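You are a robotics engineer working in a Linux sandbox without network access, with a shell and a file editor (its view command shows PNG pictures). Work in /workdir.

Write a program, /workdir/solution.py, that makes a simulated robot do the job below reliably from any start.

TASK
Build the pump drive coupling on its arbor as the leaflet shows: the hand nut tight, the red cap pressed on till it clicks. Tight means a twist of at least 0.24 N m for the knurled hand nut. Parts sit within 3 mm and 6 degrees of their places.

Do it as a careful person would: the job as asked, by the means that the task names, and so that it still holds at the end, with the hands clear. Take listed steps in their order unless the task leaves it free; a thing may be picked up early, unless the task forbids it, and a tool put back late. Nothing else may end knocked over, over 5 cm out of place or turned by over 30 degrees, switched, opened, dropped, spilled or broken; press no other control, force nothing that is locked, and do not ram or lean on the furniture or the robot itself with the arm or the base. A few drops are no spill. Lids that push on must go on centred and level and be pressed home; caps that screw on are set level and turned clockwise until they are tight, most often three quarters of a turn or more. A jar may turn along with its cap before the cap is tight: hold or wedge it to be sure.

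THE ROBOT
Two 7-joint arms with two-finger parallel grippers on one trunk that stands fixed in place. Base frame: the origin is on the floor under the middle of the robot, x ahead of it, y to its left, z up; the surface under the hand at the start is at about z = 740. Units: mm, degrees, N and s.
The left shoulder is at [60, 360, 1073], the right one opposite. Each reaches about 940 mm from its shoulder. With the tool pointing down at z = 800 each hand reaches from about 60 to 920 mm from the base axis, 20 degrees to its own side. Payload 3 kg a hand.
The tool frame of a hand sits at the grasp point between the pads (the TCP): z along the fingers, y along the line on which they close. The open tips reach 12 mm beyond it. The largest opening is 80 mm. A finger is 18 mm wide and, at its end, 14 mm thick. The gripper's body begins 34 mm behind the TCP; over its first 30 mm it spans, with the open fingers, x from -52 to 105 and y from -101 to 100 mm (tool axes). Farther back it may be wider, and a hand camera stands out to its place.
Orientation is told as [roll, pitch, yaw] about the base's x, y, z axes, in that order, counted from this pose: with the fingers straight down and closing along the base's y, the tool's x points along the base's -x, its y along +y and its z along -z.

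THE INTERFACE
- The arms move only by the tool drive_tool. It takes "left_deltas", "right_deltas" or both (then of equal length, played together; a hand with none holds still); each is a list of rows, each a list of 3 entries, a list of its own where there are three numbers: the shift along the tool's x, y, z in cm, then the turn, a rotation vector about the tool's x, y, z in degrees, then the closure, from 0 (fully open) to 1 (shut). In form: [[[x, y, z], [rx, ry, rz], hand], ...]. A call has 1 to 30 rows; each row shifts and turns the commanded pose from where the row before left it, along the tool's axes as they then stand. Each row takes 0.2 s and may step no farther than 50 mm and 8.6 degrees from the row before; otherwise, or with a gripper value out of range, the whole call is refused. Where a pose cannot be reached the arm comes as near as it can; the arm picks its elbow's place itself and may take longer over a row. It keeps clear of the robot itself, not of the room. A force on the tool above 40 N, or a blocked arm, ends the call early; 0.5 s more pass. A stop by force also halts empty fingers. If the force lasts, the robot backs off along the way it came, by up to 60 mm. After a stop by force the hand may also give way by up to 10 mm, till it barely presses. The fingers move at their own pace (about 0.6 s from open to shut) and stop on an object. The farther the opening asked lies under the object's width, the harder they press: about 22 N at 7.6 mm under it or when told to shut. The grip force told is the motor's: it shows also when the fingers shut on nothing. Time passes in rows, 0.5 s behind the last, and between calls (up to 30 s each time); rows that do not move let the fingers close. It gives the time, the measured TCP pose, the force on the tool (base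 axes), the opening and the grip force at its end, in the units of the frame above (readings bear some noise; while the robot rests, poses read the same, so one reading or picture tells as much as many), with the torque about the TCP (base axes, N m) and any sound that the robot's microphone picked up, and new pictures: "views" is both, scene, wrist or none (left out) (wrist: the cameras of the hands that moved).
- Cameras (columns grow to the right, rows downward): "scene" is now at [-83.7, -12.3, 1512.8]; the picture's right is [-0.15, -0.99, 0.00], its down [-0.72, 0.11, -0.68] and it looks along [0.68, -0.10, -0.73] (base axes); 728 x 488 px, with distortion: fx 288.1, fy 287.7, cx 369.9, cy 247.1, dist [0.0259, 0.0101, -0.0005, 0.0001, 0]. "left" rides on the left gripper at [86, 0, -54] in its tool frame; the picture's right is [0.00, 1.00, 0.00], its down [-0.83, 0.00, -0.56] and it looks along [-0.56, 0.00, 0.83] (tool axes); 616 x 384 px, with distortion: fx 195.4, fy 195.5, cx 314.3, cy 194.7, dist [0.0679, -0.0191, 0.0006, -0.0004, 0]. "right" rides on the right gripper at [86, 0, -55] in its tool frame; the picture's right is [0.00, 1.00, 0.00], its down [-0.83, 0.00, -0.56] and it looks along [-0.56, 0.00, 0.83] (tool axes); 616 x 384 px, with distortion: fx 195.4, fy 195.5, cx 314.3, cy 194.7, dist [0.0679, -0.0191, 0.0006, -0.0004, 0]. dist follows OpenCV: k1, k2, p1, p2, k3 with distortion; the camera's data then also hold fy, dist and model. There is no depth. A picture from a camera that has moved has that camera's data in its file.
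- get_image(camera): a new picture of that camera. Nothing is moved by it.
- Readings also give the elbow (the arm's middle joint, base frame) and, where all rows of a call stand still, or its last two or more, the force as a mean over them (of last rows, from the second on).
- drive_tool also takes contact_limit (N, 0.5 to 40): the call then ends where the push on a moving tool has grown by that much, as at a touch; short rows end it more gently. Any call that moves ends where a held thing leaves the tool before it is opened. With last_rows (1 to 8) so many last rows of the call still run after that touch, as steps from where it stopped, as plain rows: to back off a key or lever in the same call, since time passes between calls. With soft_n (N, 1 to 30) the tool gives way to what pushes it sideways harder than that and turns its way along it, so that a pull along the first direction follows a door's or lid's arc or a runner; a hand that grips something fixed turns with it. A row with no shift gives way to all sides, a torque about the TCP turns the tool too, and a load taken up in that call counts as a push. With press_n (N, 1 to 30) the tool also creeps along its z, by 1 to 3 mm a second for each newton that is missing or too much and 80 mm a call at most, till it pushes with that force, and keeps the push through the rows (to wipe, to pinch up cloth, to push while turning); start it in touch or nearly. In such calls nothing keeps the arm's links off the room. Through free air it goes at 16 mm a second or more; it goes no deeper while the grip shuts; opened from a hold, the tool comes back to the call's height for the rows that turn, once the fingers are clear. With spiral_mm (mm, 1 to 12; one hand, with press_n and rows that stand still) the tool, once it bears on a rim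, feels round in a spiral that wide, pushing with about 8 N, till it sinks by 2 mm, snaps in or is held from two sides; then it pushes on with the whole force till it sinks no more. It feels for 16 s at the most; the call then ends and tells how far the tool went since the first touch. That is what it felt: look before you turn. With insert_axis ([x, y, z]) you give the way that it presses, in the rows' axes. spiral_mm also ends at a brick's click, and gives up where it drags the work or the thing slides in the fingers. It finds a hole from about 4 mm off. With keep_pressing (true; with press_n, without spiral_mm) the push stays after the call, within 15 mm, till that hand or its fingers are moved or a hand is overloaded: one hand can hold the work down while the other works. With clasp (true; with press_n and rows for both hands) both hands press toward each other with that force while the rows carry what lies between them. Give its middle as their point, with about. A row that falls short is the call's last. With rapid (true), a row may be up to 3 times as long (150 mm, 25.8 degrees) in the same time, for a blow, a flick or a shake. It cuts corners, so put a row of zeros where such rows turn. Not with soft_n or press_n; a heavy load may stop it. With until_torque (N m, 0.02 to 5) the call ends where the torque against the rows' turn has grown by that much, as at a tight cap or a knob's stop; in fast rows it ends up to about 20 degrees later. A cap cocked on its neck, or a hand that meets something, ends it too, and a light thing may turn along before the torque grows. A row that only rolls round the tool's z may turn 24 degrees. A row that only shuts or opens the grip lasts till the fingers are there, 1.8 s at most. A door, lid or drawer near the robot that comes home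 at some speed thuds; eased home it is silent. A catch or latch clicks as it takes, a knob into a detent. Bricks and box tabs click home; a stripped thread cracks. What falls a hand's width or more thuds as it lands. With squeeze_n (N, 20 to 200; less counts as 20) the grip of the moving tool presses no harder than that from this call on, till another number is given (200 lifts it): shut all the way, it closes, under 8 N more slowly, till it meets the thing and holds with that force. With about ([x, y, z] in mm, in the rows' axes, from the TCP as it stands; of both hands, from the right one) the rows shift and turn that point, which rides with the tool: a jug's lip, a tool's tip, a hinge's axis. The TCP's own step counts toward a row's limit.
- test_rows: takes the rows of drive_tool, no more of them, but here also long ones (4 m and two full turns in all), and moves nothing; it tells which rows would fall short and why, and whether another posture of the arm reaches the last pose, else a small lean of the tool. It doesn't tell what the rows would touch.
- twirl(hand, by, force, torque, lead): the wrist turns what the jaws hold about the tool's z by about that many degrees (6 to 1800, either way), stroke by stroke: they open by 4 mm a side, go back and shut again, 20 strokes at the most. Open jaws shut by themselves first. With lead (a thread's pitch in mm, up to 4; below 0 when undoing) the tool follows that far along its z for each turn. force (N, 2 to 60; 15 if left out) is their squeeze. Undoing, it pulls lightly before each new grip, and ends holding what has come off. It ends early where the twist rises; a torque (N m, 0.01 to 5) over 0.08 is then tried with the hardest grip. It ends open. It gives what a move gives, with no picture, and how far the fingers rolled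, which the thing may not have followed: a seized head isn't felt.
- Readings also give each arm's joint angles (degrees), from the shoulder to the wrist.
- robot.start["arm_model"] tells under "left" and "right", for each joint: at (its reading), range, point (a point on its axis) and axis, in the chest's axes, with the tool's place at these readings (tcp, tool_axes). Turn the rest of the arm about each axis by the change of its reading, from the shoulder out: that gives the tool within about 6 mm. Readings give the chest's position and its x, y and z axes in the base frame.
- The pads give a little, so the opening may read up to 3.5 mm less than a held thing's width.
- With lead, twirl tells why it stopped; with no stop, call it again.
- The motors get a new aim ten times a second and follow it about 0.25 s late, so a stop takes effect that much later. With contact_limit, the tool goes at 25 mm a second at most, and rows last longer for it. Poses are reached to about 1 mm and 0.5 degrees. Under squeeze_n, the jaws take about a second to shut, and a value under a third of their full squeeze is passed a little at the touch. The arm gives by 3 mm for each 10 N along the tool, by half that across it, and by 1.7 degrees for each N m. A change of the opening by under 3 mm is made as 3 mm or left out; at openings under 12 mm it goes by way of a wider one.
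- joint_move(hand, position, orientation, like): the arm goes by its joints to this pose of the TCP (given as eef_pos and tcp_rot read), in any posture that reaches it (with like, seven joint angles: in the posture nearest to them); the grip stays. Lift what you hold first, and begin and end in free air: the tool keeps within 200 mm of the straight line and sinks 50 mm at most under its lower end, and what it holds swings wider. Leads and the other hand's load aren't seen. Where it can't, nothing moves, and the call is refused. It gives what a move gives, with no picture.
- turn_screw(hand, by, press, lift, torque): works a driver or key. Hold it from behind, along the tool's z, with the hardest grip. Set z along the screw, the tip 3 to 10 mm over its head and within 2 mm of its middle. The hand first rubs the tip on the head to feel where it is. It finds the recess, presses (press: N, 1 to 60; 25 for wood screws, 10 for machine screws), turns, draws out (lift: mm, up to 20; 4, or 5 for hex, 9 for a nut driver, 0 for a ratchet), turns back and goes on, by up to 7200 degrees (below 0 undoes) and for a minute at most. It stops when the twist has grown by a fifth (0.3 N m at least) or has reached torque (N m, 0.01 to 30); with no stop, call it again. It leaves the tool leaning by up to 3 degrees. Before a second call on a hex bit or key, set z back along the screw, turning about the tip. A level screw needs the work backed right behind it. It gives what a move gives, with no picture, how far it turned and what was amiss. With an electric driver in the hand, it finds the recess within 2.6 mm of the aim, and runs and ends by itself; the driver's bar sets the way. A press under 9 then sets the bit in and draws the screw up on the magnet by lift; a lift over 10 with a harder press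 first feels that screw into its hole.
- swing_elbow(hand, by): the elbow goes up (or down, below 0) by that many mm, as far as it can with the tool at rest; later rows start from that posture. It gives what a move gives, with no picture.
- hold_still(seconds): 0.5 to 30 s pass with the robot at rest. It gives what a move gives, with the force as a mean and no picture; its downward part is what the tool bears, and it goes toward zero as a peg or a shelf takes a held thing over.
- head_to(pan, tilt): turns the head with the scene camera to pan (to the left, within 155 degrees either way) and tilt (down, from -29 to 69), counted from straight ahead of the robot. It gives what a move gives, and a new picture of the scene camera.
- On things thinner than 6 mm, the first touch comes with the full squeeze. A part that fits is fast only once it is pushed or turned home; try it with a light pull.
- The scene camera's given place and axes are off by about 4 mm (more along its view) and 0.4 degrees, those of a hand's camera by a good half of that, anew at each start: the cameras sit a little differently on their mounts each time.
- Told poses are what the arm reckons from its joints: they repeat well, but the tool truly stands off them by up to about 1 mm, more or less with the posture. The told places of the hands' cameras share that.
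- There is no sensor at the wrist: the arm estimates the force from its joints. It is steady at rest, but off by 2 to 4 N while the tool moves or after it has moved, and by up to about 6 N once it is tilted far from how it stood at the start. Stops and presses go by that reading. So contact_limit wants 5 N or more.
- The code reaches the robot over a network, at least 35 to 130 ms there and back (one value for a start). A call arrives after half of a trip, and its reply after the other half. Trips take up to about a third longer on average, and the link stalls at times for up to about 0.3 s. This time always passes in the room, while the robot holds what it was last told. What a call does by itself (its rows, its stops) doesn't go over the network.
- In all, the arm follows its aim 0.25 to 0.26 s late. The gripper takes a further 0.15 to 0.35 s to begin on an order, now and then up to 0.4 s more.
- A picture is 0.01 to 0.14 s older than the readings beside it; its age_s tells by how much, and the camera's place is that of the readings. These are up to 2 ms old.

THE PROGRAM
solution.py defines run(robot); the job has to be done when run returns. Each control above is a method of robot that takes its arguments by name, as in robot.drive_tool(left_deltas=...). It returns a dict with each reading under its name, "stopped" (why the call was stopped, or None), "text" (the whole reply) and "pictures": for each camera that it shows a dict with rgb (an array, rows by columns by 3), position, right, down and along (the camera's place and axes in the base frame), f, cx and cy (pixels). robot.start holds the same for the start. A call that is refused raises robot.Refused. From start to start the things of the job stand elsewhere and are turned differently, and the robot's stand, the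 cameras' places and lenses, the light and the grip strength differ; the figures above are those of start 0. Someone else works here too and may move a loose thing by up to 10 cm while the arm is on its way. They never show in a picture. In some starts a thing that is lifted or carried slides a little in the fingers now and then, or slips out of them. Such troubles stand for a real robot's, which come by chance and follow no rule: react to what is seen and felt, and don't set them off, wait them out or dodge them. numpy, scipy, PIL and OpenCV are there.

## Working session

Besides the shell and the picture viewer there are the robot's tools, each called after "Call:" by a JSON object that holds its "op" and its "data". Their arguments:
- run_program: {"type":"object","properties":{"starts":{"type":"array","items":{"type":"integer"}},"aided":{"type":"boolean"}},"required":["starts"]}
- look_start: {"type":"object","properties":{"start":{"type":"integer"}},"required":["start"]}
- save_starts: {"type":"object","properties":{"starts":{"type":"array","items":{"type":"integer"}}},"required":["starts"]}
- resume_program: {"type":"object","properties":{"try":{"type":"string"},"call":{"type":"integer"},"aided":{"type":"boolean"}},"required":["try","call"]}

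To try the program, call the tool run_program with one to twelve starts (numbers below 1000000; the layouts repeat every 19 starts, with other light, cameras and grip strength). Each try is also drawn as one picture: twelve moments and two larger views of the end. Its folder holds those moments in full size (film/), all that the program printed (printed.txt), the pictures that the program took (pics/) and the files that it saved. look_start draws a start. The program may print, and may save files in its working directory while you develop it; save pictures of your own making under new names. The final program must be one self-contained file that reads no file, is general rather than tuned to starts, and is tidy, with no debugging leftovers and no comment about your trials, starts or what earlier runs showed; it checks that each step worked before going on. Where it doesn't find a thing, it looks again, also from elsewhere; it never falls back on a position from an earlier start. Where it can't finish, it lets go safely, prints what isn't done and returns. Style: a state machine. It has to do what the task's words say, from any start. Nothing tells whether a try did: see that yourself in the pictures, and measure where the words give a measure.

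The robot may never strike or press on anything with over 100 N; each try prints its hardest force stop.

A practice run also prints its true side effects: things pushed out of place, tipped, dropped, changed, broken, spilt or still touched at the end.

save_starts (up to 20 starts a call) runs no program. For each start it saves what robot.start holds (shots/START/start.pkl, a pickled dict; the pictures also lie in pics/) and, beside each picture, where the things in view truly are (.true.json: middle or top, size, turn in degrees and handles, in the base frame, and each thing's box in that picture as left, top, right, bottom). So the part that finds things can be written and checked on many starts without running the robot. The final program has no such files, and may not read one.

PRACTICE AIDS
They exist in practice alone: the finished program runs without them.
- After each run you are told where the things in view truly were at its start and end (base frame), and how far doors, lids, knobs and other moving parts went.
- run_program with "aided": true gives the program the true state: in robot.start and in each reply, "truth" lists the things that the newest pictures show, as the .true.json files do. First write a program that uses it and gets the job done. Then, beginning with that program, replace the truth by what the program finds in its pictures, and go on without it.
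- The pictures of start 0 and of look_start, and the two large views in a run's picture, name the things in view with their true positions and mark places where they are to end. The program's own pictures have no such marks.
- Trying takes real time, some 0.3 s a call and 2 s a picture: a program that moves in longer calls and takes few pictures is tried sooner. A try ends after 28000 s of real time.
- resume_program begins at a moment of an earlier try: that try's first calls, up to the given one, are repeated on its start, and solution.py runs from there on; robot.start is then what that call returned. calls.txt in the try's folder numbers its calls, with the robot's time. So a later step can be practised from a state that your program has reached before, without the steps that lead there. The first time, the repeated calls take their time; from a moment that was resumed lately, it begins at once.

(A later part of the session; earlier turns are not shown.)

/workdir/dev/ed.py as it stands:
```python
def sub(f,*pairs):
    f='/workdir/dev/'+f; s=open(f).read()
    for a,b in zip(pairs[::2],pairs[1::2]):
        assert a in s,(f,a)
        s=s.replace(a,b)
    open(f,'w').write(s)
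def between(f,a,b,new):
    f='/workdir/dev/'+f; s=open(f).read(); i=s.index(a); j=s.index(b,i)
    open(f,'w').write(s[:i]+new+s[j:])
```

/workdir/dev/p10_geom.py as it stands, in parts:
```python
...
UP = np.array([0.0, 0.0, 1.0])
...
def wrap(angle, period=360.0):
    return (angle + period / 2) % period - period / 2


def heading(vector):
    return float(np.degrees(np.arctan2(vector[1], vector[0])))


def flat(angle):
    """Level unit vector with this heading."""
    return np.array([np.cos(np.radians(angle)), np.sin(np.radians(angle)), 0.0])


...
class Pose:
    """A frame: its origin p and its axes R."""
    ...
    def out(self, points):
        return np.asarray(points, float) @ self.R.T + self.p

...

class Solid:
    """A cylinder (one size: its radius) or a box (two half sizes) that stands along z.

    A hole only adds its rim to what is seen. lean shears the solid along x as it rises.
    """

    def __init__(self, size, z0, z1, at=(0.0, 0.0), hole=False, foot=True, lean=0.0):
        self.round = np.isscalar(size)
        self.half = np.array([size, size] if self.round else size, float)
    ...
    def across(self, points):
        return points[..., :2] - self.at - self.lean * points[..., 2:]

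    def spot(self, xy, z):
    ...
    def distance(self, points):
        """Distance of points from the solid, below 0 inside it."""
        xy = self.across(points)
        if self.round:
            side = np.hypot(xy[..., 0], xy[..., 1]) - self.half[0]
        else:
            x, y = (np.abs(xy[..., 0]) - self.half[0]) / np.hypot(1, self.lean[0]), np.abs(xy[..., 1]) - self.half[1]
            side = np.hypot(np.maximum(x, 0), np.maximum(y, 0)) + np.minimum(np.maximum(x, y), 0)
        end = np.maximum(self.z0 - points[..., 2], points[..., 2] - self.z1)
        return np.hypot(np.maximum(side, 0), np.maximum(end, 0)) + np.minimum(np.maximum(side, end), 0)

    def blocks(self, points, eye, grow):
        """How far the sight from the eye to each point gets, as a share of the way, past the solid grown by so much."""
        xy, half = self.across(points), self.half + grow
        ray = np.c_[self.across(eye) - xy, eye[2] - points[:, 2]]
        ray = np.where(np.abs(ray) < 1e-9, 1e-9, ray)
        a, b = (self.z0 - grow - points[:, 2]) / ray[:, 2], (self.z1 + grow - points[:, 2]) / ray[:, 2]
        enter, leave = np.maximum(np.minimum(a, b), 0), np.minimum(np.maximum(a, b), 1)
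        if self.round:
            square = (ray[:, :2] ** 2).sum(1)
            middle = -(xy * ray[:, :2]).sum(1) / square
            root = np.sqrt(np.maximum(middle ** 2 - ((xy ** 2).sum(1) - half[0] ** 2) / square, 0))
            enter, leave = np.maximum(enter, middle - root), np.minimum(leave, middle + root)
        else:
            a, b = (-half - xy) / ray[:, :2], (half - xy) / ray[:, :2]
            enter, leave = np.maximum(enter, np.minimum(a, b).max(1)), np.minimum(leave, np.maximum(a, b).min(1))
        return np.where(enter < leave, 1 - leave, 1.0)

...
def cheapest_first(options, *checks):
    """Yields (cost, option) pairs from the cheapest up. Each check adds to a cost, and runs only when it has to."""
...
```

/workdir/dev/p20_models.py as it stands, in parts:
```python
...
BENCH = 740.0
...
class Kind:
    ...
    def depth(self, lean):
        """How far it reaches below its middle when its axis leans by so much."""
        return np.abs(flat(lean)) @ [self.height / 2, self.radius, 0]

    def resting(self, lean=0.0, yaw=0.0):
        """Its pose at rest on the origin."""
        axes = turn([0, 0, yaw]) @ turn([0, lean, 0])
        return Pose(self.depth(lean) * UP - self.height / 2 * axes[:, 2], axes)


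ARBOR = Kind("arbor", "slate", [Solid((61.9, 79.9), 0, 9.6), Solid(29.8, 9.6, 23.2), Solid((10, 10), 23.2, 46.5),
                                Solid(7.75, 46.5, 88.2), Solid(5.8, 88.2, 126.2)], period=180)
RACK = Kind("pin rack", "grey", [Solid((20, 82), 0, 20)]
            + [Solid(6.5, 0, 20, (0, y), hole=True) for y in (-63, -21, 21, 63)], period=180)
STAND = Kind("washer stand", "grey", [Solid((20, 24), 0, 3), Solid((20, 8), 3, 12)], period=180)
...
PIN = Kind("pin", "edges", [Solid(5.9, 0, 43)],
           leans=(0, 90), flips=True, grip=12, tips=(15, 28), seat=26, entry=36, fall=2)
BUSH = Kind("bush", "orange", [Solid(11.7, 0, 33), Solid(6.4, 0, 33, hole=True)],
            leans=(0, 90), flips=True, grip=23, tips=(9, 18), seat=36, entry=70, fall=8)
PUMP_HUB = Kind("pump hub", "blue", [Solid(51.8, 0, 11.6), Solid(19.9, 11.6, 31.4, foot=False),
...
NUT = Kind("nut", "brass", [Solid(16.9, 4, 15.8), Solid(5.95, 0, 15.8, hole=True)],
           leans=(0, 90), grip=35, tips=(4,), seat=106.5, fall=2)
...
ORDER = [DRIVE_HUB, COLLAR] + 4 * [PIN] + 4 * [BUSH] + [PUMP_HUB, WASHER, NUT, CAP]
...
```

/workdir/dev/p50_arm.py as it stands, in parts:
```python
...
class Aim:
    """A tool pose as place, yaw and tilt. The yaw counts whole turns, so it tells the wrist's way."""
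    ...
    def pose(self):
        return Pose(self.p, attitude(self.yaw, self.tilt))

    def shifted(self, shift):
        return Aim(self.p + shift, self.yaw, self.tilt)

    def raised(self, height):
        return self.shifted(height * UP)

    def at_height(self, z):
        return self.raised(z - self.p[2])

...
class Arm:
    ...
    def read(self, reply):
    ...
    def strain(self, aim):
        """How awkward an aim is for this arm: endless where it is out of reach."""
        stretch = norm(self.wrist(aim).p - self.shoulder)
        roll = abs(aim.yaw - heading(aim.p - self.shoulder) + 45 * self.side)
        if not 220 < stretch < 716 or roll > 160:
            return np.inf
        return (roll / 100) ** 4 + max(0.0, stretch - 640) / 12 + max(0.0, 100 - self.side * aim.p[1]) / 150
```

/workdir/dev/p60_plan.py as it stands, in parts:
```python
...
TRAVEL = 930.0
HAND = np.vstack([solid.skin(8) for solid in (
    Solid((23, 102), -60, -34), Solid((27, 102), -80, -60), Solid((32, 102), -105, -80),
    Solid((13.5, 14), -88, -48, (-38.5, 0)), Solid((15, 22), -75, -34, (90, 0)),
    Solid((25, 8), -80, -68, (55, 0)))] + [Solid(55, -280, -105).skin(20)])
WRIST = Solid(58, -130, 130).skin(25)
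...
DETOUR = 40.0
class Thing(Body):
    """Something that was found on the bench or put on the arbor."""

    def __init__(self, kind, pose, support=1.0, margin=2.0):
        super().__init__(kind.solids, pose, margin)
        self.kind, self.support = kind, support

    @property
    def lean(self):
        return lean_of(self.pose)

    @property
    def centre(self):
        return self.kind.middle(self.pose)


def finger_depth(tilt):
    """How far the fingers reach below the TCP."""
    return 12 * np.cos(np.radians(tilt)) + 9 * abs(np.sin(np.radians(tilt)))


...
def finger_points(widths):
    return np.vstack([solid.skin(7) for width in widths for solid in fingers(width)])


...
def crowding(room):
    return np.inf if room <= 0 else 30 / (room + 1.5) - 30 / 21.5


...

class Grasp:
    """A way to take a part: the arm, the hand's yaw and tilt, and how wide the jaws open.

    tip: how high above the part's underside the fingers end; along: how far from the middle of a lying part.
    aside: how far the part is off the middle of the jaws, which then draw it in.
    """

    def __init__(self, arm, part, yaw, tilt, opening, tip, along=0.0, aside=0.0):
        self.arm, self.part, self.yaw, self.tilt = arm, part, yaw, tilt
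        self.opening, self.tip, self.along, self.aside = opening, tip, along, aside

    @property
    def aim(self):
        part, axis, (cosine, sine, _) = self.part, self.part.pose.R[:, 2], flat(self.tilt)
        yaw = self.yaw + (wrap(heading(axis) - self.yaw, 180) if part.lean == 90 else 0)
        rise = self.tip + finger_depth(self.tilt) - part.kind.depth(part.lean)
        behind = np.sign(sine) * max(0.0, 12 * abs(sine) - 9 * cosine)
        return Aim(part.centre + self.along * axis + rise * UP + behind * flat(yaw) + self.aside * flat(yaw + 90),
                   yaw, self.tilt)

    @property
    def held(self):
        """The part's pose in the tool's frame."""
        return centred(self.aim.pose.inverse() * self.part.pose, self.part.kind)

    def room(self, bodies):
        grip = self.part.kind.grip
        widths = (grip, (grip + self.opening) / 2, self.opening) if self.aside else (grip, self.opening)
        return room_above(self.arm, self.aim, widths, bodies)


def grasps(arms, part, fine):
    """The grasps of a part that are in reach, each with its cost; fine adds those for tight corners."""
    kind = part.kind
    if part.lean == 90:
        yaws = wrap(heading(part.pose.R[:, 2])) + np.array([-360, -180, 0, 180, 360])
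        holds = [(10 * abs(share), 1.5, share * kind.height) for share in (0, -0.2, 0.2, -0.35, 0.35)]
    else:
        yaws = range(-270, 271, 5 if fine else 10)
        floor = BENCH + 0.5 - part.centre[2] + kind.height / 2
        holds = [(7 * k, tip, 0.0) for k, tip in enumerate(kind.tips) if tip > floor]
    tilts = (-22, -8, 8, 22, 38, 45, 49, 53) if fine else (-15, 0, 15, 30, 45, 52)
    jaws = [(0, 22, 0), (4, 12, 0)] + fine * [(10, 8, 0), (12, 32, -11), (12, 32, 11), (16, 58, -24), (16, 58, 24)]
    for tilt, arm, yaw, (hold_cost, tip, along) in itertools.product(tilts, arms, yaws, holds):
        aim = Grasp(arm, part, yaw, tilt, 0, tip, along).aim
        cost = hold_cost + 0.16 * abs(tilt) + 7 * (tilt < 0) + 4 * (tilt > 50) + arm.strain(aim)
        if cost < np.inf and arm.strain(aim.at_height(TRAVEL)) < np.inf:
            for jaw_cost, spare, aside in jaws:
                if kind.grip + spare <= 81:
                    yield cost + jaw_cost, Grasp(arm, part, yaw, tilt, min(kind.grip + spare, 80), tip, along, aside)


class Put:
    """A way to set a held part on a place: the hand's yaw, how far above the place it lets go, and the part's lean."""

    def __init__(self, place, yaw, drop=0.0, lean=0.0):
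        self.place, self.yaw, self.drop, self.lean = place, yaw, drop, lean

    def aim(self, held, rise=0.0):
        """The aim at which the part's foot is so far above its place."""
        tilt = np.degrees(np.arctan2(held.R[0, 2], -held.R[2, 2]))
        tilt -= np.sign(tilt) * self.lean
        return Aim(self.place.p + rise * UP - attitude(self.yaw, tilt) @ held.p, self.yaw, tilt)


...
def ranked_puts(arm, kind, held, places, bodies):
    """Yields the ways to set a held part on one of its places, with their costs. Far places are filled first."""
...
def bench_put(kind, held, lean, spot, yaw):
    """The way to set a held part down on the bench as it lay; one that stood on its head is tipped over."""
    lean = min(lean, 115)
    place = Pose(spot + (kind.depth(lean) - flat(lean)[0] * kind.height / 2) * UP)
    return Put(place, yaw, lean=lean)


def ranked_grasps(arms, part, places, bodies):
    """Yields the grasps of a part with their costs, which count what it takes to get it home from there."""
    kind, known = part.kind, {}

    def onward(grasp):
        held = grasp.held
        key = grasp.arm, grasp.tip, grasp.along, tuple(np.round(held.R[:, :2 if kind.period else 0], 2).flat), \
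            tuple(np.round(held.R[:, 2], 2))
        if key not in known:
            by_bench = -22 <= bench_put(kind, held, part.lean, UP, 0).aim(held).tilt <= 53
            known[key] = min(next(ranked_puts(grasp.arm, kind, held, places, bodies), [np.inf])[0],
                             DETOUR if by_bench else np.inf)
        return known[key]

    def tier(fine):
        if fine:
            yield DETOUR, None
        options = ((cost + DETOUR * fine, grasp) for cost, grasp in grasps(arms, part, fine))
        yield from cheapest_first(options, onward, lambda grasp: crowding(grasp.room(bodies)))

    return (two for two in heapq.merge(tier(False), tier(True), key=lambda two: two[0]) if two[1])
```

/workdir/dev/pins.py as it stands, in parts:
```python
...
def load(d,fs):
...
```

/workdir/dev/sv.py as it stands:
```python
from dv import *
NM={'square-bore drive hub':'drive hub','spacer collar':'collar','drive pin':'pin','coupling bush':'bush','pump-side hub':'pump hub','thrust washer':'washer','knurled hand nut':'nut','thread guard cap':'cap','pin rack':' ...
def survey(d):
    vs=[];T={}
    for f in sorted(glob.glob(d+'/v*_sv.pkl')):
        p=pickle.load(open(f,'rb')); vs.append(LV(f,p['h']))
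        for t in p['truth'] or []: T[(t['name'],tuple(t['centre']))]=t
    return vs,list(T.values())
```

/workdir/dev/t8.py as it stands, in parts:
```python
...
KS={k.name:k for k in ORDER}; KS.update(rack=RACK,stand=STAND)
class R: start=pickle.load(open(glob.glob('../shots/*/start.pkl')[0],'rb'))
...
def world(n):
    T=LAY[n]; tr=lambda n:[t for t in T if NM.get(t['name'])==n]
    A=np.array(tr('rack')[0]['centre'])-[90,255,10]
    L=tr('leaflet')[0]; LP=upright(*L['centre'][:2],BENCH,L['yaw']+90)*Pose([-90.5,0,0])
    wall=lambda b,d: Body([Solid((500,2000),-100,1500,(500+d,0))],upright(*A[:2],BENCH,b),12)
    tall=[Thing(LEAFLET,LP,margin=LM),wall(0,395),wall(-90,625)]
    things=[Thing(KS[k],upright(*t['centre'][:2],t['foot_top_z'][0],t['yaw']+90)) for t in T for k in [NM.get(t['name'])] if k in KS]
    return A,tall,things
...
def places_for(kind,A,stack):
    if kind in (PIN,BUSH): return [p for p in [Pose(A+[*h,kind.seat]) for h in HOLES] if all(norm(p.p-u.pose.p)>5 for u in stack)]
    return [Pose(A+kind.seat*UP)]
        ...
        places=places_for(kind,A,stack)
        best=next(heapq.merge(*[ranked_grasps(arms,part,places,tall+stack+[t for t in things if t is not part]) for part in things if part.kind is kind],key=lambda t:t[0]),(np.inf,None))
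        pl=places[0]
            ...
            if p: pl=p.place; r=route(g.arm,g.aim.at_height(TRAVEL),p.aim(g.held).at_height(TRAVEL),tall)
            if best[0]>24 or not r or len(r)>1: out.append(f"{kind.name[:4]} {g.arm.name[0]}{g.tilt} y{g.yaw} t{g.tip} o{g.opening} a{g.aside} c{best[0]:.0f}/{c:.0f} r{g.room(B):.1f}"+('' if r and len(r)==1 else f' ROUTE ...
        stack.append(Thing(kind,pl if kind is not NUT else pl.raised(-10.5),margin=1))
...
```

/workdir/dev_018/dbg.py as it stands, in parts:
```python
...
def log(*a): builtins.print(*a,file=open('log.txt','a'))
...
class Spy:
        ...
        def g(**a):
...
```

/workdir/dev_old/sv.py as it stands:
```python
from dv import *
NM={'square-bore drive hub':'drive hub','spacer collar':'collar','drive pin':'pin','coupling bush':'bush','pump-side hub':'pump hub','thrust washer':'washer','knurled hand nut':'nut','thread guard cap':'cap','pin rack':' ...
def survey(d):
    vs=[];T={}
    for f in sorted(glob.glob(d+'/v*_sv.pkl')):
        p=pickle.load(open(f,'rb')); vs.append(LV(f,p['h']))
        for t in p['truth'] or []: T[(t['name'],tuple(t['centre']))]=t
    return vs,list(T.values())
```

```bash
cd /workdir/dev; python3 - <<'E'
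from ed import *
between('p60_plan.py','class Grasp:','    @property\n    def held','''class Grasp:
    """A way to take a part: the arm, the hand's yaw and tilt, and how wide the jaws open.

    tip: how high above the part's underside the fingers end; along: how far from the middle of a lying part.
    aside: how far the part is off the middle of the jaws, which then draw it in; back: how far the hand stands back.
    """

    def __init__(self, arm, part, yaw, tilt, opening, tip, along=0.0, aside=0.0, back=0.0):
        self.arm, self.part, self.yaw, self.tilt = arm, part, yaw, tilt
        self.opening, self.tip, self.along, self.aside, self.back = opening, tip, along, aside, back

    @property
    def aim(self):
        part, axis, (cosine, sine, _) = self.part, self.part.pose.R[:, 2], flat(self.tilt)
        yaw = self.yaw + (wrap(heading(axis) - self.yaw, 180) if part.lean == 90 else 0)
        rise = self.tip + finger_depth(self.tilt) - part.kind.depth(part.lean)
        behind = np.sign(sine) * max(0.0, 12 * abs(sine) - 9 * cosine) + self.back
        return Aim(part.centre + self.along * axis + rise * UP + behind * flat(yaw) + self.aside * flat(yaw + 90),
                   yaw, self.tilt)

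''')
between('p60_plan.py','def grasps(arms','class Put:','''def grasps(arms, part, fine):
    """The grasps of a part that are in reach, each with its cost; fine adds those for tight corners."""
    kind = part.kind
    if part.lean == 90:
        yaws = wrap(heading(part.pose.R[:, 2])) + np.array([-360, -180, 0, 180, 360])
        holds = [(10 * abs(share), 1.5, share * kind.height, 0) for share in (0, -0.2, 0.2, -0.35, 0.35)]
    else:
        yaws = range(-270, 271, 5 if fine else 10)
        floor = BENCH + 0.5 - part.centre[2] + kind.height / 2
        holds = [(7 * k + 2 * back, tip, 0, back) for k, tip in enumerate(kind.tips) if tip > floor
                 for back in (0, 4)[:1 + fine]]
    tilts = (-22, -8, 8, 22, 38, 45, 49, 53) if fine else (-15, 0, 15, 30, 45, 52)
    jaws = [(0, 22, 0), (4, 12, 0)] + fine * [(10, 8, 0), (12, 32, -11), (12, 32, 11), (16, 58, -24), (16, 58, 24)]
    for tilt, arm, yaw, (hold_cost, tip, along, back) in itertools.product(tilts, arms, yaws, holds):
        aim = Grasp(arm, part, yaw, tilt, 0, tip, along, 0, back).aim
        cost = hold_cost + 0.16 * abs(tilt) + 7 * (tilt < 0) + 4 * (tilt > 50) + arm.strain(aim)
        if cost < np.inf and arm.strain(aim.at_height(TRAVEL)) < np.inf:
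            for jaw_cost, spare, aside in jaws:
                if kind.grip + spare <= 81:
                    yield cost + jaw_cost, Grasp(arm, part, yaw, tilt, min(kind.grip + spare, 80), tip, along, aside, back)


''')
s=open('p60_plan.py').read(); i=s.index('def ranked_grasps')
open('p60_plan.py','w').write(s[:i]+'''def ranked_grasps(arms, parts, places, bodies):
    """Yields the grasps of like parts with their costs, which count what it takes to get the part home from there."""
    kind, known = parts[0].kind, {}
    rest = [body for body in bodies if body not in parts]

    def onward(grasp):
        held = grasp.held
        key = grasp.arm, grasp.tip, round(grasp.along), *np.round(held.R[:, 0 if kind.period else 2], 2)
        if key not in known:
            by_bench = -22 <= bench_put(kind, held, grasp.part.lean, UP, 0).aim(held).tilt <= 53
            known[key] = min(next(ranked_puts(grasp.arm, kind, held, places, rest), [np.inf])[0],
                             DETOUR if by_bench else np.inf)
        return known[key]

    def tightness(grasp):
        return crowding(grasp.room([body for body in bodies if body is not grasp.part]))

    def tier(fine):
        if fine:
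            yield DETOUR, None
        options = ((cost + DETOUR * fine + 40 * max(0.0, 0.6 - part.support), grasp)
                   for part in parts for cost, grasp in grasps(arms, part, fine))
        yield from cheapest_first(options, onward, tightness)

    return (two for two in heapq.merge(tier(False), tier(True), key=lambda two: two[0]) if two[1])
''')
sub('p20_models.py','tips=(9, 18)','tips=(9, 18, 14)')
sub('p50_arm.py','220 < stretch < 716 or roll > 160','220 < stretch < 717.5 or roll > 162')
sub('p10_geom.py','''        return points[..., :2] - self.at - self.lean * points[..., 2:]
''','''        return points[..., :2] - self.at - self.lean * points[..., 2:]
''')
between('p10_geom.py','        xy = self.across(points)\n        if self.round:\n            side = np.hypot(xy','    def blocks','''        z = points[..., 2]
        x, y = points[..., 0] - self.at[0] - self.lean[0] * z, points[..., 1] - self.at[1]
        if self.round:
            side = np.sqrt(x * x + y * y) - self.half[0]
        else:
            side = outside((np.abs(x) - self.half[0]) / np.hypot(1, self.lean[0]), np.abs(y) - self.half[1])
        return outside(side, np.maximum(self.z0 - z, z - self.z1))

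''')
sub('p10_geom.py','''class Solid:''','''def outside(one, other):
    """The distance from a corner's inside, given those from its two faces."""
    return np.where((one > 0) & (other > 0), np.sqrt(one * one + other * other), np.maximum(one, other))


class Solid:''')
sub('t8.py',"best=next(heapq.merge(*[ranked_grasps(arms,part,places,tall+stack+[t for t in things if t is not part]) for part in things if part.kind is kind],key=lambda t:t[0]),(np.inf,None))","best=next(ranked_grasps(arms,[t for t in things if t.kind is kind],places,tall+stack+things),(np.inf,None))",' a{g.aside} ',' a{g.aside} b{g.back} ')
E
cat dv.py | head -12; OMP_NUM_THREADS=1 python3 -m cProfile -s tottime t8.py 3 4 2>&1 | head -16;  OMP_NUM_THREADS=1 python3 t8.py 15 16; python3 -c "
from dv import *
print(len(HAND),len(WRIST),len(finger_points((12,34))))"
```

```text
import glob,pickle,sys,os,json
sys.path.insert(0,'/workdir/dev')
from mont import mont
for f in sorted(glob.glob('/workdir/dev/p[0-9][0-9]_*.py')): exec(compile(open(f).read(),f,'exec'))
def rd(L,h): return Pose(L[h+'_eef_pos'],Rotation.from_euler('xyz',L[h+'_tcp_rot'],degrees=True).as_matrix()@FINGERS_DOWN)
def LV(f,h,mount=None):
    d=pickle.load(open(f,'rb')); L=d['last']
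    return View(d['pic'],rd(L,h),L[h+'_width'],np.zeros(6) if mount is None else mount)
def over(v,items,size=400,centre=None,half=None,bodies=()):
    px=[v.edge_points(s,p,bodies)[1] for s,p in items]; px=np.vstack(px) if px else np.zeros((0,2))
    if centre is None: 
        centre=(px.max(0)+px.min(0))/2 if len(px) else v.size/2
3  23
         12022355 function calls (12005676 primitive calls) in 23.296 seconds

   Ordered by: internal time

   ncalls  tottime  percall  cumtime  percall filename:lineno(function)
    25678    4.700    0.000   10.383    0.000 p10_geom.py:189(clearance)
   143136    2.165    0.000    4.268    0.000 p10_geom.py:100(distance)
   198392    2.081    0.000    2.103    0.000 p10_geom.py:77(outside)
   522556    1.842    0.000    2.069    0.000 p10_geom.py:24(flat)
   408800    1.662    0.000    1.728    0.000 p10_geom.py:52(out)
    92275    1.313    0.000    3.120    0.000 p50_arm.py:163(wrist)
  1451483    0.713    0.000    0.713    0.000 {built-in method numpy.array}
   384337    0.667    0.000    0.667    0.000 {method 'reduce' of 'numpy.ufunc' objects}
    48123    0.521    0.000    2.745    0.000 p60_plan.py:100(aim)
   164285    0.440    0.000    1.828    0.000 p10_geom.py:33(attitude)
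15 bush r49 y205 t18 o80 a24 b0 c104/5 r0.3 19
2774 232 984
```

```bash
cd /workdir/dev; grep -n "stock\|STATE" ../runs/018_start17/log.txt | tail -32; python3 - <<'E'
from t8 import *
for n in range(19):
    A,tall,things=world(n); print(n,A[:2],tall[0].pose.p[:2].round(),round(tall[0].pose.yaw,1),'far',[(t.kind.name[:4],*t.pose.p[:2].round().astype(int).tolist()) for t in things if t.pose.p[0]>800])
E
```

```text
453:STATE choose cap 807.0
454:STATE survey cap 807.0
464:STATE take_stock cap 836.1
465:   stock leaflet [824.39  70.59 740.22] 1 1.0 err [-90.6  -3.4  -1.3] tilt 0 yaw -0.5
466:   stock pin rack [724.35 340.25 739.94] 0 0.78 err [-0.6  0.2 -0.1] tilt 0 yaw -0.3
467:   stock cap [792.51 122.49 739.99] 0 0.94 err [-0.5  0.5 -0.4] tilt 0
468:STATE choose cap 836.1
469:STATE survey cap 836.1
478:STATE take_stock cap 865.4
479:   stock leaflet [824.39  70.59 740.22] 1 1.0 err [-90.6  -3.4  -1.3] tilt 0 yaw -0.5
480:   stock pin rack [724.4  340.02 739.89] 0 0.81 err [-0.6  0.  -0.1] tilt 0 yaw -0.3
481:   stock cap [792.41 122.16 739.99] 0 0.93 err [-0.6  0.2 -0.4] tilt 0
482:STATE choose cap 865.4
483:STATE survey cap 865.4
498:STATE take_stock cap 894.2
499:   stock leaflet [824.39  70.59 740.22] 1 1.0 err [-90.6  -3.4  -1.3] tilt 0 yaw -0.5
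500:   stock pin rack [724.38 340.09 739.83] 0 0.81 err [-0.6  0.1 -0.2] tilt 0 yaw -0.3
501:   stock cap [792.41 122.4  739.99] 0 0.92 err [-0.6  0.4 -0.4] tilt 0
502:STATE choose cap 894.2
503:STATE survey cap 894.2
521:STATE take_stock cap 923.2
522:   stock leaflet [824.39  70.59 740.22] 1 1.0 err [-90.6  -3.4  -1.3] tilt 0 yaw -0.5
523:   stock pin rack [724.5  340.01 739.94] 0 0.82 err [-0.5  0.  -0.1] tilt 0 yaw -0.2
524:   stock cap [792.75 122.27 740.  ] 0 0.95 err [-0.2  0.3 -0.4] tilt 0
525:STATE choose cap 923.2
526:STATE survey cap 923.2
544:STATE take_stock cap 950.2
545:   stock leaflet [824.39  70.59 740.22] 1 1.0 err [-90.6  -3.4  -1.3] tilt 0 yaw -0.5
546:   stock pin rack [724.83 340.46 739.84] 0 0.77 err [-0.2  0.5 -0.2] tilt 0 yaw -0.3
547:   stock cap [792.27 122.6  739.99] 0 0.96 err [-0.7  0.6 -0.4] tilt 0
548:STATE choose cap 950.2
549:STATE survey cap 950.2
0 [ 635. -115.] [ 806. -144.] 1.0 far [('bush', 827, -422)]
1 [635.  35.] [836.  35.] 0.0 far []
2 [635. -65.] [838. -65.] 0.0 far [('driv', 836, 267)]
3 [685. -65.] [874. -92.] 2.0 far []
4 [635.  85.] [822.  71.] 2.0 far []
5 [635. -15.] [ 822. -120.] 2.0 far []
6 [635. -65.] [838. -65.] 0.0 far [('pin', 822, 208), ('bush', 804, -375)]
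7 [635.  85.] [838.  85.] 0.0 far []
8 [635. -65.] [ 828. -113.] -3.0 far [('pin', 892, 210)]
9 [635.  85.] [822. 100.] 0.0 far [('bush', 857, -340), ('nut', 824, -173), ('cap', 807, 382)]
10 [ 635. -115.] [ 840. -190.] 0.0 far []
11 [635. -15.] [ 820. -116.] -2.0 far []
12 [635. -15.] [834. -70.] 1.0 far [('bush', 883, -338), ('coll', 840, 255)]
13 [685. -65.] [890. -41.] 0.0 far [('bush', 836, -330), ('pin', 944, 265), ('bush', 856, -451), ('cap', 847, 76)]
14 [635.  35.] [838.  35.] 0.0 far [('driv', 824, 344)]
15 [ 635. -115.] [828. -95.] 2.0 far [('bush', 946, -374)]
16 [685.  85.] [888.  85.] 0.0 far [('bush', 820, -139), ('cap', 837, 338)]
17 [635.  85.] [825.  71.] 2.0 far [('nut', 834, -306)]
18 [685. -15.] [851. -86.] 1.0 far [('bush', 886, -396), ('driv', 889, 323)]
```

```bash
cd /workdir/dev; cat > t12.py <<'E'
from t8 import *
n=int(sys.argv[1]); A,tall,things=world(n)
for kind in [KS[k] for k in sys.argv[2:]]:
    stack=[Thing(ARBOR,Pose(A),margin=1)]
    for k in ORDER[:ORDER.index(kind)]:
        pl=places_for(k,A,stack)[0]; stack.append(Thing(k,pl if k is not NUT else pl.raised(-10.5),margin=1))
    H=[t for t in things if t.kind in (RACK,STAND)]
    for gap in (6,12,25,50):
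        row=[]
        for y in (-200,-100,0,100,200):
            p=tall[0].pose.out([-gap-kind.radius,y,0]); part=Thing(kind,Pose(p)); t0=time.time()
            c,g=next(ranked_grasps(arms,[part],places_for(kind,A,stack),tall+stack+H+[part]),(np.inf,None))
            row.append(f"{p[0]:.0f},{p[1]:.0f}: "+(f"{g.arm.name[0]}{g.tilt} y{g.yaw} a{g.aside} c{c:.0f}" if g else 'NONE')+f' {time.time()-t0:.0f}s')
        print(kind.name,gap,' | '.join(row),flush=True)
E
export OMP_NUM_THREADS=1; (timeout 500 python3 t12.py 17 cap > /tmp/a.txt &) ; timeout 500 python3 t12.py 16 cap; cat /tmp/a.txt
```

```text
cap 6 874,-115: r45 y180 a0 c34 0s | 874,-15: NONE 1s | 874,85: NONE 1s | 874,185: NONE 1s | 874,285: l38 y-180 a0 c69 1s
cap 12 868,-115: r45 y180 a0 c20 0s | 868,-15: r45 y190 a11 c88 1s | 868,85: l-22 y0 a0 c66 1s | 868,185: l-15 y0 a0 c24 0s | 868,285: l38 y-180 a0 c61 1s
cap 25 855,-115: r45 y180 a0 c17 0s | 855,-15: r45 y210 a0 c25 0s | 855,85: l-15 y-20 a0 c32 0s | 855,185: l-15 y-10 a0 c19 0s | 855,285: l30 y-180 a0 c18 0s
cap 50 830,-115: r30 y170 a0 c13 0s | 830,-15: r30 y190 a0 c19 0s | 830,85: l15 y-140 a0 c19 0s | 830,185: l0 y-10 a0 c9 0s | 830,285: l0 y0 a0 c8 0s
```

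```bash
cat /tmp/a.txt; cd /workdir/dev; export OMP_NUM_THREADS=1; (timeout 500 python3 t12.py 16 pin collar > /tmp/a.txt &) ; timeout 500 python3 t12.py 16 bush nut; sleep 5; cat /tmp/a.txt
```

```text
cap 6 817,-130: r45 y185 a0 c67 1s | 814,-30: r45 y190 a0 c84 2s | 810,70: NONE 3s | 807,170: NONE 3s | 803,270: l38 y-180 a0 c72 3s
bush 6 871,-115: r45 y180 a0 c28 1s | 871,-15: r45 y190 a0 c37 1s | 871,85: l38 y-180 a0 c66 4s | 871,185: l-15 y0 a0 c29 1s | 871,285: l45 y-180 a0 c25 1s
bush 12 865,-115: r45 y180 a0 c26 1s | 865,-15: r45 y190 a0 c36 1s | 865,85: l45 y-160 a0 c32 1s | 865,185: l-15 y0 a0 c27 1s | 865,285: l45 y-170 a0 c24 1s
bush 25 852,-115: r45 y180 a0 c24 1s | 852,-15: r30 y190 a0 c29 1s | 852,85: l30 y-190 a0 c20 1s | 852,185: l30 y-200 a0 c19 1s | 852,285: l30 y-180 a0 c15 1s
bush 50 827,-115: r30 y170 a0 c21 1s | 827,-15: l30 y-170 a0 c21 1s | 827,85: l30 y-140 a0 c19 1s | 827,185: l30 y-190 a0 c15 1s | 827,285: l30 y-180 a0 c14 1s
nut 6 866,-115: r45 y180 a0 c15 0s | 866,-15: r52 y200 a0 c43 1s | 866,85: l-22 y0 a0 c62 1s | 866,185: l-15 y0 a0 c19 0s | 866,285: l-15 y-10 a0 c23 0s
nut 12 860,-115: r45 y180 a0 c14 0s | 860,-15: r45 y200 a0 c29 0s | 860,85: l-22 y0 a0 c72 1s | 860,185: l-15 y-10 a0 c19 0s | 860,285: l-15 y0 a0 c19 0s
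nut 25 847,-115: r30 y180 a0 c13 0s | 847,-15: r30 y190 a0 c17 0s | 847,85: l30 y-160 a0 c16 0s | 847,185: l30 y-200 a0 c14 0s | 847,285: l0 y-30 a0 c8 0s
nut 50 822,-115: r30 y170 a0 c10 0s | 822,-15: r30 y180 a0 c14 0s | 822,85: l15 y-140 a0 c11 0s | 822,185: l0 y-20 a0 c6 0s | 822,285: l0 y0 a0 c5 0s
pin 6 877,-115: r45 y180 a0 c30 1s | 877,-15: r45 y190 a0 c37 1s | 877,85: l45 y-180 a0 c39 1s | 877,185: l45 y-200 a0 c34 2s | 877,285: l45 y-180 a0 c23 1s
pin 12 871,-115: r45 y180 a0 c27 1s | 871,-15: r45 y190 a0 c33 1s | 871,85: l45 y-180 a0 c32 1s | 871,185: l45 y-200 a0 c28 1s | 871,285: l45 y-170 a0 c21 1s
pin 25 858,-115: r45 y180 a0 c25 1s | 858,-15: l45 y-190 a0 c28 1s | 858,85: l30 y-150 a0 c25 1s | 858,185: l45 y-200 a0 c21 1s | 858,285: l45 y-150 a0 c20 1s
pin 50 833,-115: r15 y150 a0 c23 1s | 833,-15: l30 y-170 a0 c23 1s | 833,85: l15 y-140 a0 c20 1s | 833,185: l15 y-140 a0 c17 1s | 833,285: l15 y-150 a0 c14 1s
collar 6 865,-115: r45 y180 a0 c23 0s | 865,-15: r45 y180 a0 c38 0s | 865,85: l38 y-180 a0 c67 1s | 865,185: l-15 y0 a0 c32 0s | 865,285: l-8 y0 a0 c69 1s
collar 12 859,-115: r45 y180 a0 c22 0s | 859,-15: l45 y-190 a0 c32 0s | 859,85: l38 y-170 a0 c70 1s | 859,185: l45 y-200 a0 c28 0s | 859,285: l-15 y10 a0 c33 0s
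collar 25 846,-115: r45 y180 a0 c21 0s | 846,-15: r45 y190 a0 c24 0s | 846,85: l30 y-160 a0 c25 0s | 846,185: l45 y-200 a0 c20 0s | 846,285: l0 y-30 a0 c20 0s
collar 50 821,-115: r45 y180 a0 c19 0s | 821,-15: r30 y180 a0 c24 0s | 821,85: l15 y-140 a0 c22 0s | 821,185: l0 y-20 a0 c18 0s | 821,285: l0 y0 a0 c18 0s
```

```bash
cd /workdir/dev; python3 - <<'E'
import glob,re,collections,numpy as np,pickle
S=collections.defaultdict(list); N=collections.defaultdict(list); C=collections.defaultdict(list)
for f in glob.glob('../runs/01[678]*/log.txt'):
    for l in open(f):
        if l.startswith('STATE'): st=' '.join(l.split()[2:-1])
        v=[float(x) for x in re.findall(r'-?\d+\.?\d*',l)]
        if l.startswith('  inspect'): S[st].append(v[:6])
        if l.startswith('  close'): C[st].append(v[:6])
        if l.startswith('   nb') and v[4]>=12: N[l.split('[')[0][6:]].append(v[:5])
for k,v in S.items(): v=np.array(v); print('insp',k,len(v),'z',v[:,2].min(),v[:,2].max(),'sup',np.sort(v[:,4])[:4],'n',v[:,5].min())
for k,v in C.items(): v=np.array(v); print('close',k,len(v),'sup',np.sort(v[:,4])[:6],'d',np.sort(np.hypot(v[:,0],v[:,1]))[-3:].round(1))
for k,v in N.items(): v=np.array(v); print('nb',k,len(v),'sup',np.sort(v[:,3])[:14])
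LAY=pickle.load(open('layouts.pkl','rb'))
print(min(np.hypot(*(np.array(t['centre'])-r['centre'])[:2]) for n in range(19) for t in LAY[n] if t['name']=='drive pin' for r in LAY[n] if r['name']=='pin rack'))
E
cat > t13.py <<'E'
from t8 import *
n=int(sys.argv[1]); A,tall,things=world(n)
for kind in [KS[k] for k in sys.argv[2:]]:
    stack=[Thing(ARBOR,Pose(A),margin=1)]
    for k in ORDER[:ORDER.index(kind)+3*(kind in (PIN,BUSH))]:
        pl=places_for(k,A,stack)[0]; stack.append(Thing(k,pl if k is not NUT else pl.raised(-10.5),margin=1))
    H=[t for t in things if t.kind in (RACK,STAND)]
    for x,y in ((450,0),(480,-200),(480,200),(760,-200)):
        row=[]
        for yaw in range(0,180*(2-kind.flips),30*(2-kind.flips)):
            part=Thing(kind,kind.resting(90,yaw).shifted([x,y,BENCH])); t0=time.time(); B=tall+stack+H; P=places_for(kind,A,stack)
            c,g=next(ranked_grasps(arms,[part],P,B+[part]),(np.inf,None))
            if g: c2,p=next(ranked_puts(g.arm,kind,g.held,P,B),(99,None))
            row.append((f"{g.arm.name[0]}{g.tilt} c{c:.0f}>"+(f'{p.aim(g.held).tilt:.0f} c{c2:.0f}' if p else 'stage') if g else 'NONE'))
        print(kind.name,x,y,' | '.join(row),flush=True)
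E
export OMP_NUM_THREADS=1; (timeout 500 python3 t13.py 16 pin collar nut > /tmp/a.txt &) ; timeout 500 python3 t13.py 16 bush cap; sleep 20; cat /tmp/a.txt
```

```text
insp drive hub 12 z 0.12 1.06 sup [0.7  0.75 0.77 0.78] n 169.0
insp collar 12 z 0.17 0.84 sup [0.64 0.69 0.72 0.72] n 41.0
insp pin 40 z -1.06 0.2 sup [0.42 0.49 0.55 0.55] n 21.0
insp bush 22 z -0.92 1.81 sup [0.74 0.8  0.83 0.83] n 32.0
insp pump hub 4 z -0.06 0.37 sup [0.74 0.74 0.77 0.79] n 255.0
insp washer 4 z -0.32 0.62 sup [0.82 0.82 0.87 0.88] n 39.0
insp nut 4 z 0.12 0.77 sup [0.58 0.69 0.7  0.72] n 85.0
insp cap 3 z -0.46 -0.13 sup [0.84 0.87 0.95] n 53.0
close drive hub 12 sup [0.74 0.77 0.78 0.84 0.85 0.87] d [1.8 2.  2.7]
close collar 12 sup [0.68 0.72 0.77 0.77 0.82 0.82] d [1.4 1.5 1.6]
close pin 61 sup [0.   0.   0.01 0.02 0.04 0.04] d [3.6 3.7 3.7]
close bush 30 sup [0.12 0.15 0.17 0.18 0.2  0.21] d [2.6 3.2 3.5]
close pump hub 4 sup [0.67 0.76 0.78 0.8 ] d [0.6 1.  1.2]
close washer 4 sup [0.81 0.82 0.85 0.89] d [0.5 0.8 1.9]
close nut 4 sup [0.7  0.7  0.75 0.81] d [1.8 2.  2.9]
close cap 4 sup [0.04 0.83 0.9  0.92] d [1.1 1.6 3.1]
nb drive hub  12 sup [0.74 0.8  0.82 0.82 0.82 0.83 0.84 0.86 0.87 0.88 0.94 0.95]
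nb collar  16 sup [0.85 0.91 0.91 0.94 0.94 0.94 0.96 0.96 0.96 0.97 0.97 0.98 0.99 0.99]
nb pin  114 sup [0.   0.04 0.06 0.16 0.18 0.28 0.29 0.34 0.35 0.35 0.37 0.38 0.41 0.41]
nb pin rack  49 sup [0.7  0.7  0.72 0.73 0.75 0.75 0.78 0.81 0.82 0.82 0.83 0.83 0.84 0.84]
nb cap  36 sup [0.64 0.73 0.74 0.77 0.77 0.77 0.77 0.77 0.8  0.8  0.84 0.86 0.86 0.87]
nb bush  94 sup [0.25 0.26 0.28 0.3  0.3  0.39 0.41 0.75 0.77 0.77 0.79 0.8  0.8  0.82]
nb pump hub  35 sup [0.76 0.77 0.77 0.77 0.78 0.78 0.79 0.79 0.8  0.8  0.8  0.81 0.81 0.82]
nb nut  39 sup [0.58 0.69 0.71 0.75 0.77 0.78 0.8  0.81 0.82 0.82 0.82 0.82 0.82 0.83]
nb washer stand  29 sup [0.42 0.47 0.51 0.54 0.6  0.62 0.63 0.64 0.66 0.67 0.67 0.68 0.69 0.71]
nb washer  22 sup [0.79 0.79 0.8  0.81 0.84 0.84 0.85 0.85 0.91 0.93 0.95 0.96 0.98 0.98]
47.095647357266465
bush 450 0 r45 c20>-45 c7 | r45 c20>-45 c7 | r45 c20>-45 c7 | r45 c20>-45 c7 | r45 c20>-45 c7 | r45 c20>-45 c7
bush 480 -200 r45 c19>-45 c7 | r45 c19>-45 c7 | r45 c19>-45 c7 | r45 c19>-45 c7 | r45 c19>-45 c7 | r45 c20>stage
bush 480 200 r45 c25>-45 c7 | r45 c26>-45 c7 | r45 c25>-45 c7 | l0 c40>stage | r45 c27>-45 c11 | r45 c21>-45 c7
bush 760 -200 r0 c40>stage | r45 c25>-45 c7 | r0 c40>stage | r45 c24>-45 c7 | r45 c20>-45 c7 | r45 c32>-45 c7
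cap 450 0 l15 c18>-75 c11 | r15 c19>-75 c12 | r15 c19>-75 c12 | l15 c18>-75 c11 | l15 c17>-75 c11 | l15 c17>-75 c11
cap 480 -200 r15 c18>-75 c12 | r15 c18>-75 c12 | r15 c18>-75 c12 | l15 c19>-75 c11 | l15 c19>-75 c11 | r-15 c21>75 c7
cap 480 200 l15 c17>-75 c11 | l-15 c19>75 c6 | l-15 c19>75 c6 | l15 c18>-75 c11 | l15 c17>-75 c11 | l15 c17>-75 c11
cap 760 -200 r15 c23>-75 c12 | r15 c21>-75 c12 | r15 c18>-75 c12 | r15 c20>-75 c12 | r-15 c20>75 c7 | r15 c22>-75 c12
pin 450 0 r45 c18>-45 c6 | r45 c17>-45 c6 | r45 c17>-45 c6 | r45 c17>-45 c6 | r45 c17>-45 c6 | r45 c17>-45 c6
pin 480 -200 r45 c17>-45 c6 | r45 c16>-45 c6 | r45 c16>-45 c6 | r45 c16>-45 c6 | r45 c16>-45 c6 | r45 c17>stage
pin 480 200 r45 c22>-45 c4 | r45 c23>-45 c6 | r45 c22>-45 c6 | l45 c31>-45 c19 | r45 c24>-45 c6 | r45 c18>-45 c6
pin 760 -200 r0 c40>stage | r45 c22>-45 c6 | r0 c40>stage | r45 c21>-45 c6 | r45 c17>-45 c6 | r45 c29>-45 c4
collar 450 0 l30 c18>-60 c12 | l30 c17>-60 c12 | l30 c17>-60 c12 | l30 c17>-60 c12 | l30 c17>-60 c12 | l30 c17>-60 c12
collar 480 -200 r30 c18>-60 c13 | r30 c18>-60 c13 | r30 c18>-60 c13 | r30 c18>-60 c13 | r30 c18>-60 c13 | r30 c18>-60 c13
collar 480 200 l30 c17>-60 c12 | l30 c17>-60 c12 | l30 c16>-60 c12 | l30 c16>-60 c12 | l30 c16>-60 c12 | l30 c16>-60 c12
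collar 760 -200 r30 c20>-60 c13 | r30 c23>-60 c13 | r30 c28>-60 c14 | r30 c21>-60 c13 | r30 c18>-60 c13 | r30 c18>-60 c13
nut 450 0 l30 c9>-60 c3 | r30 c9>-60 c4 | r30 c9>-60 c4 | l30 c9>-60 c3 | l30 c9>-60 c3 | l30 c9>-60 c3
```

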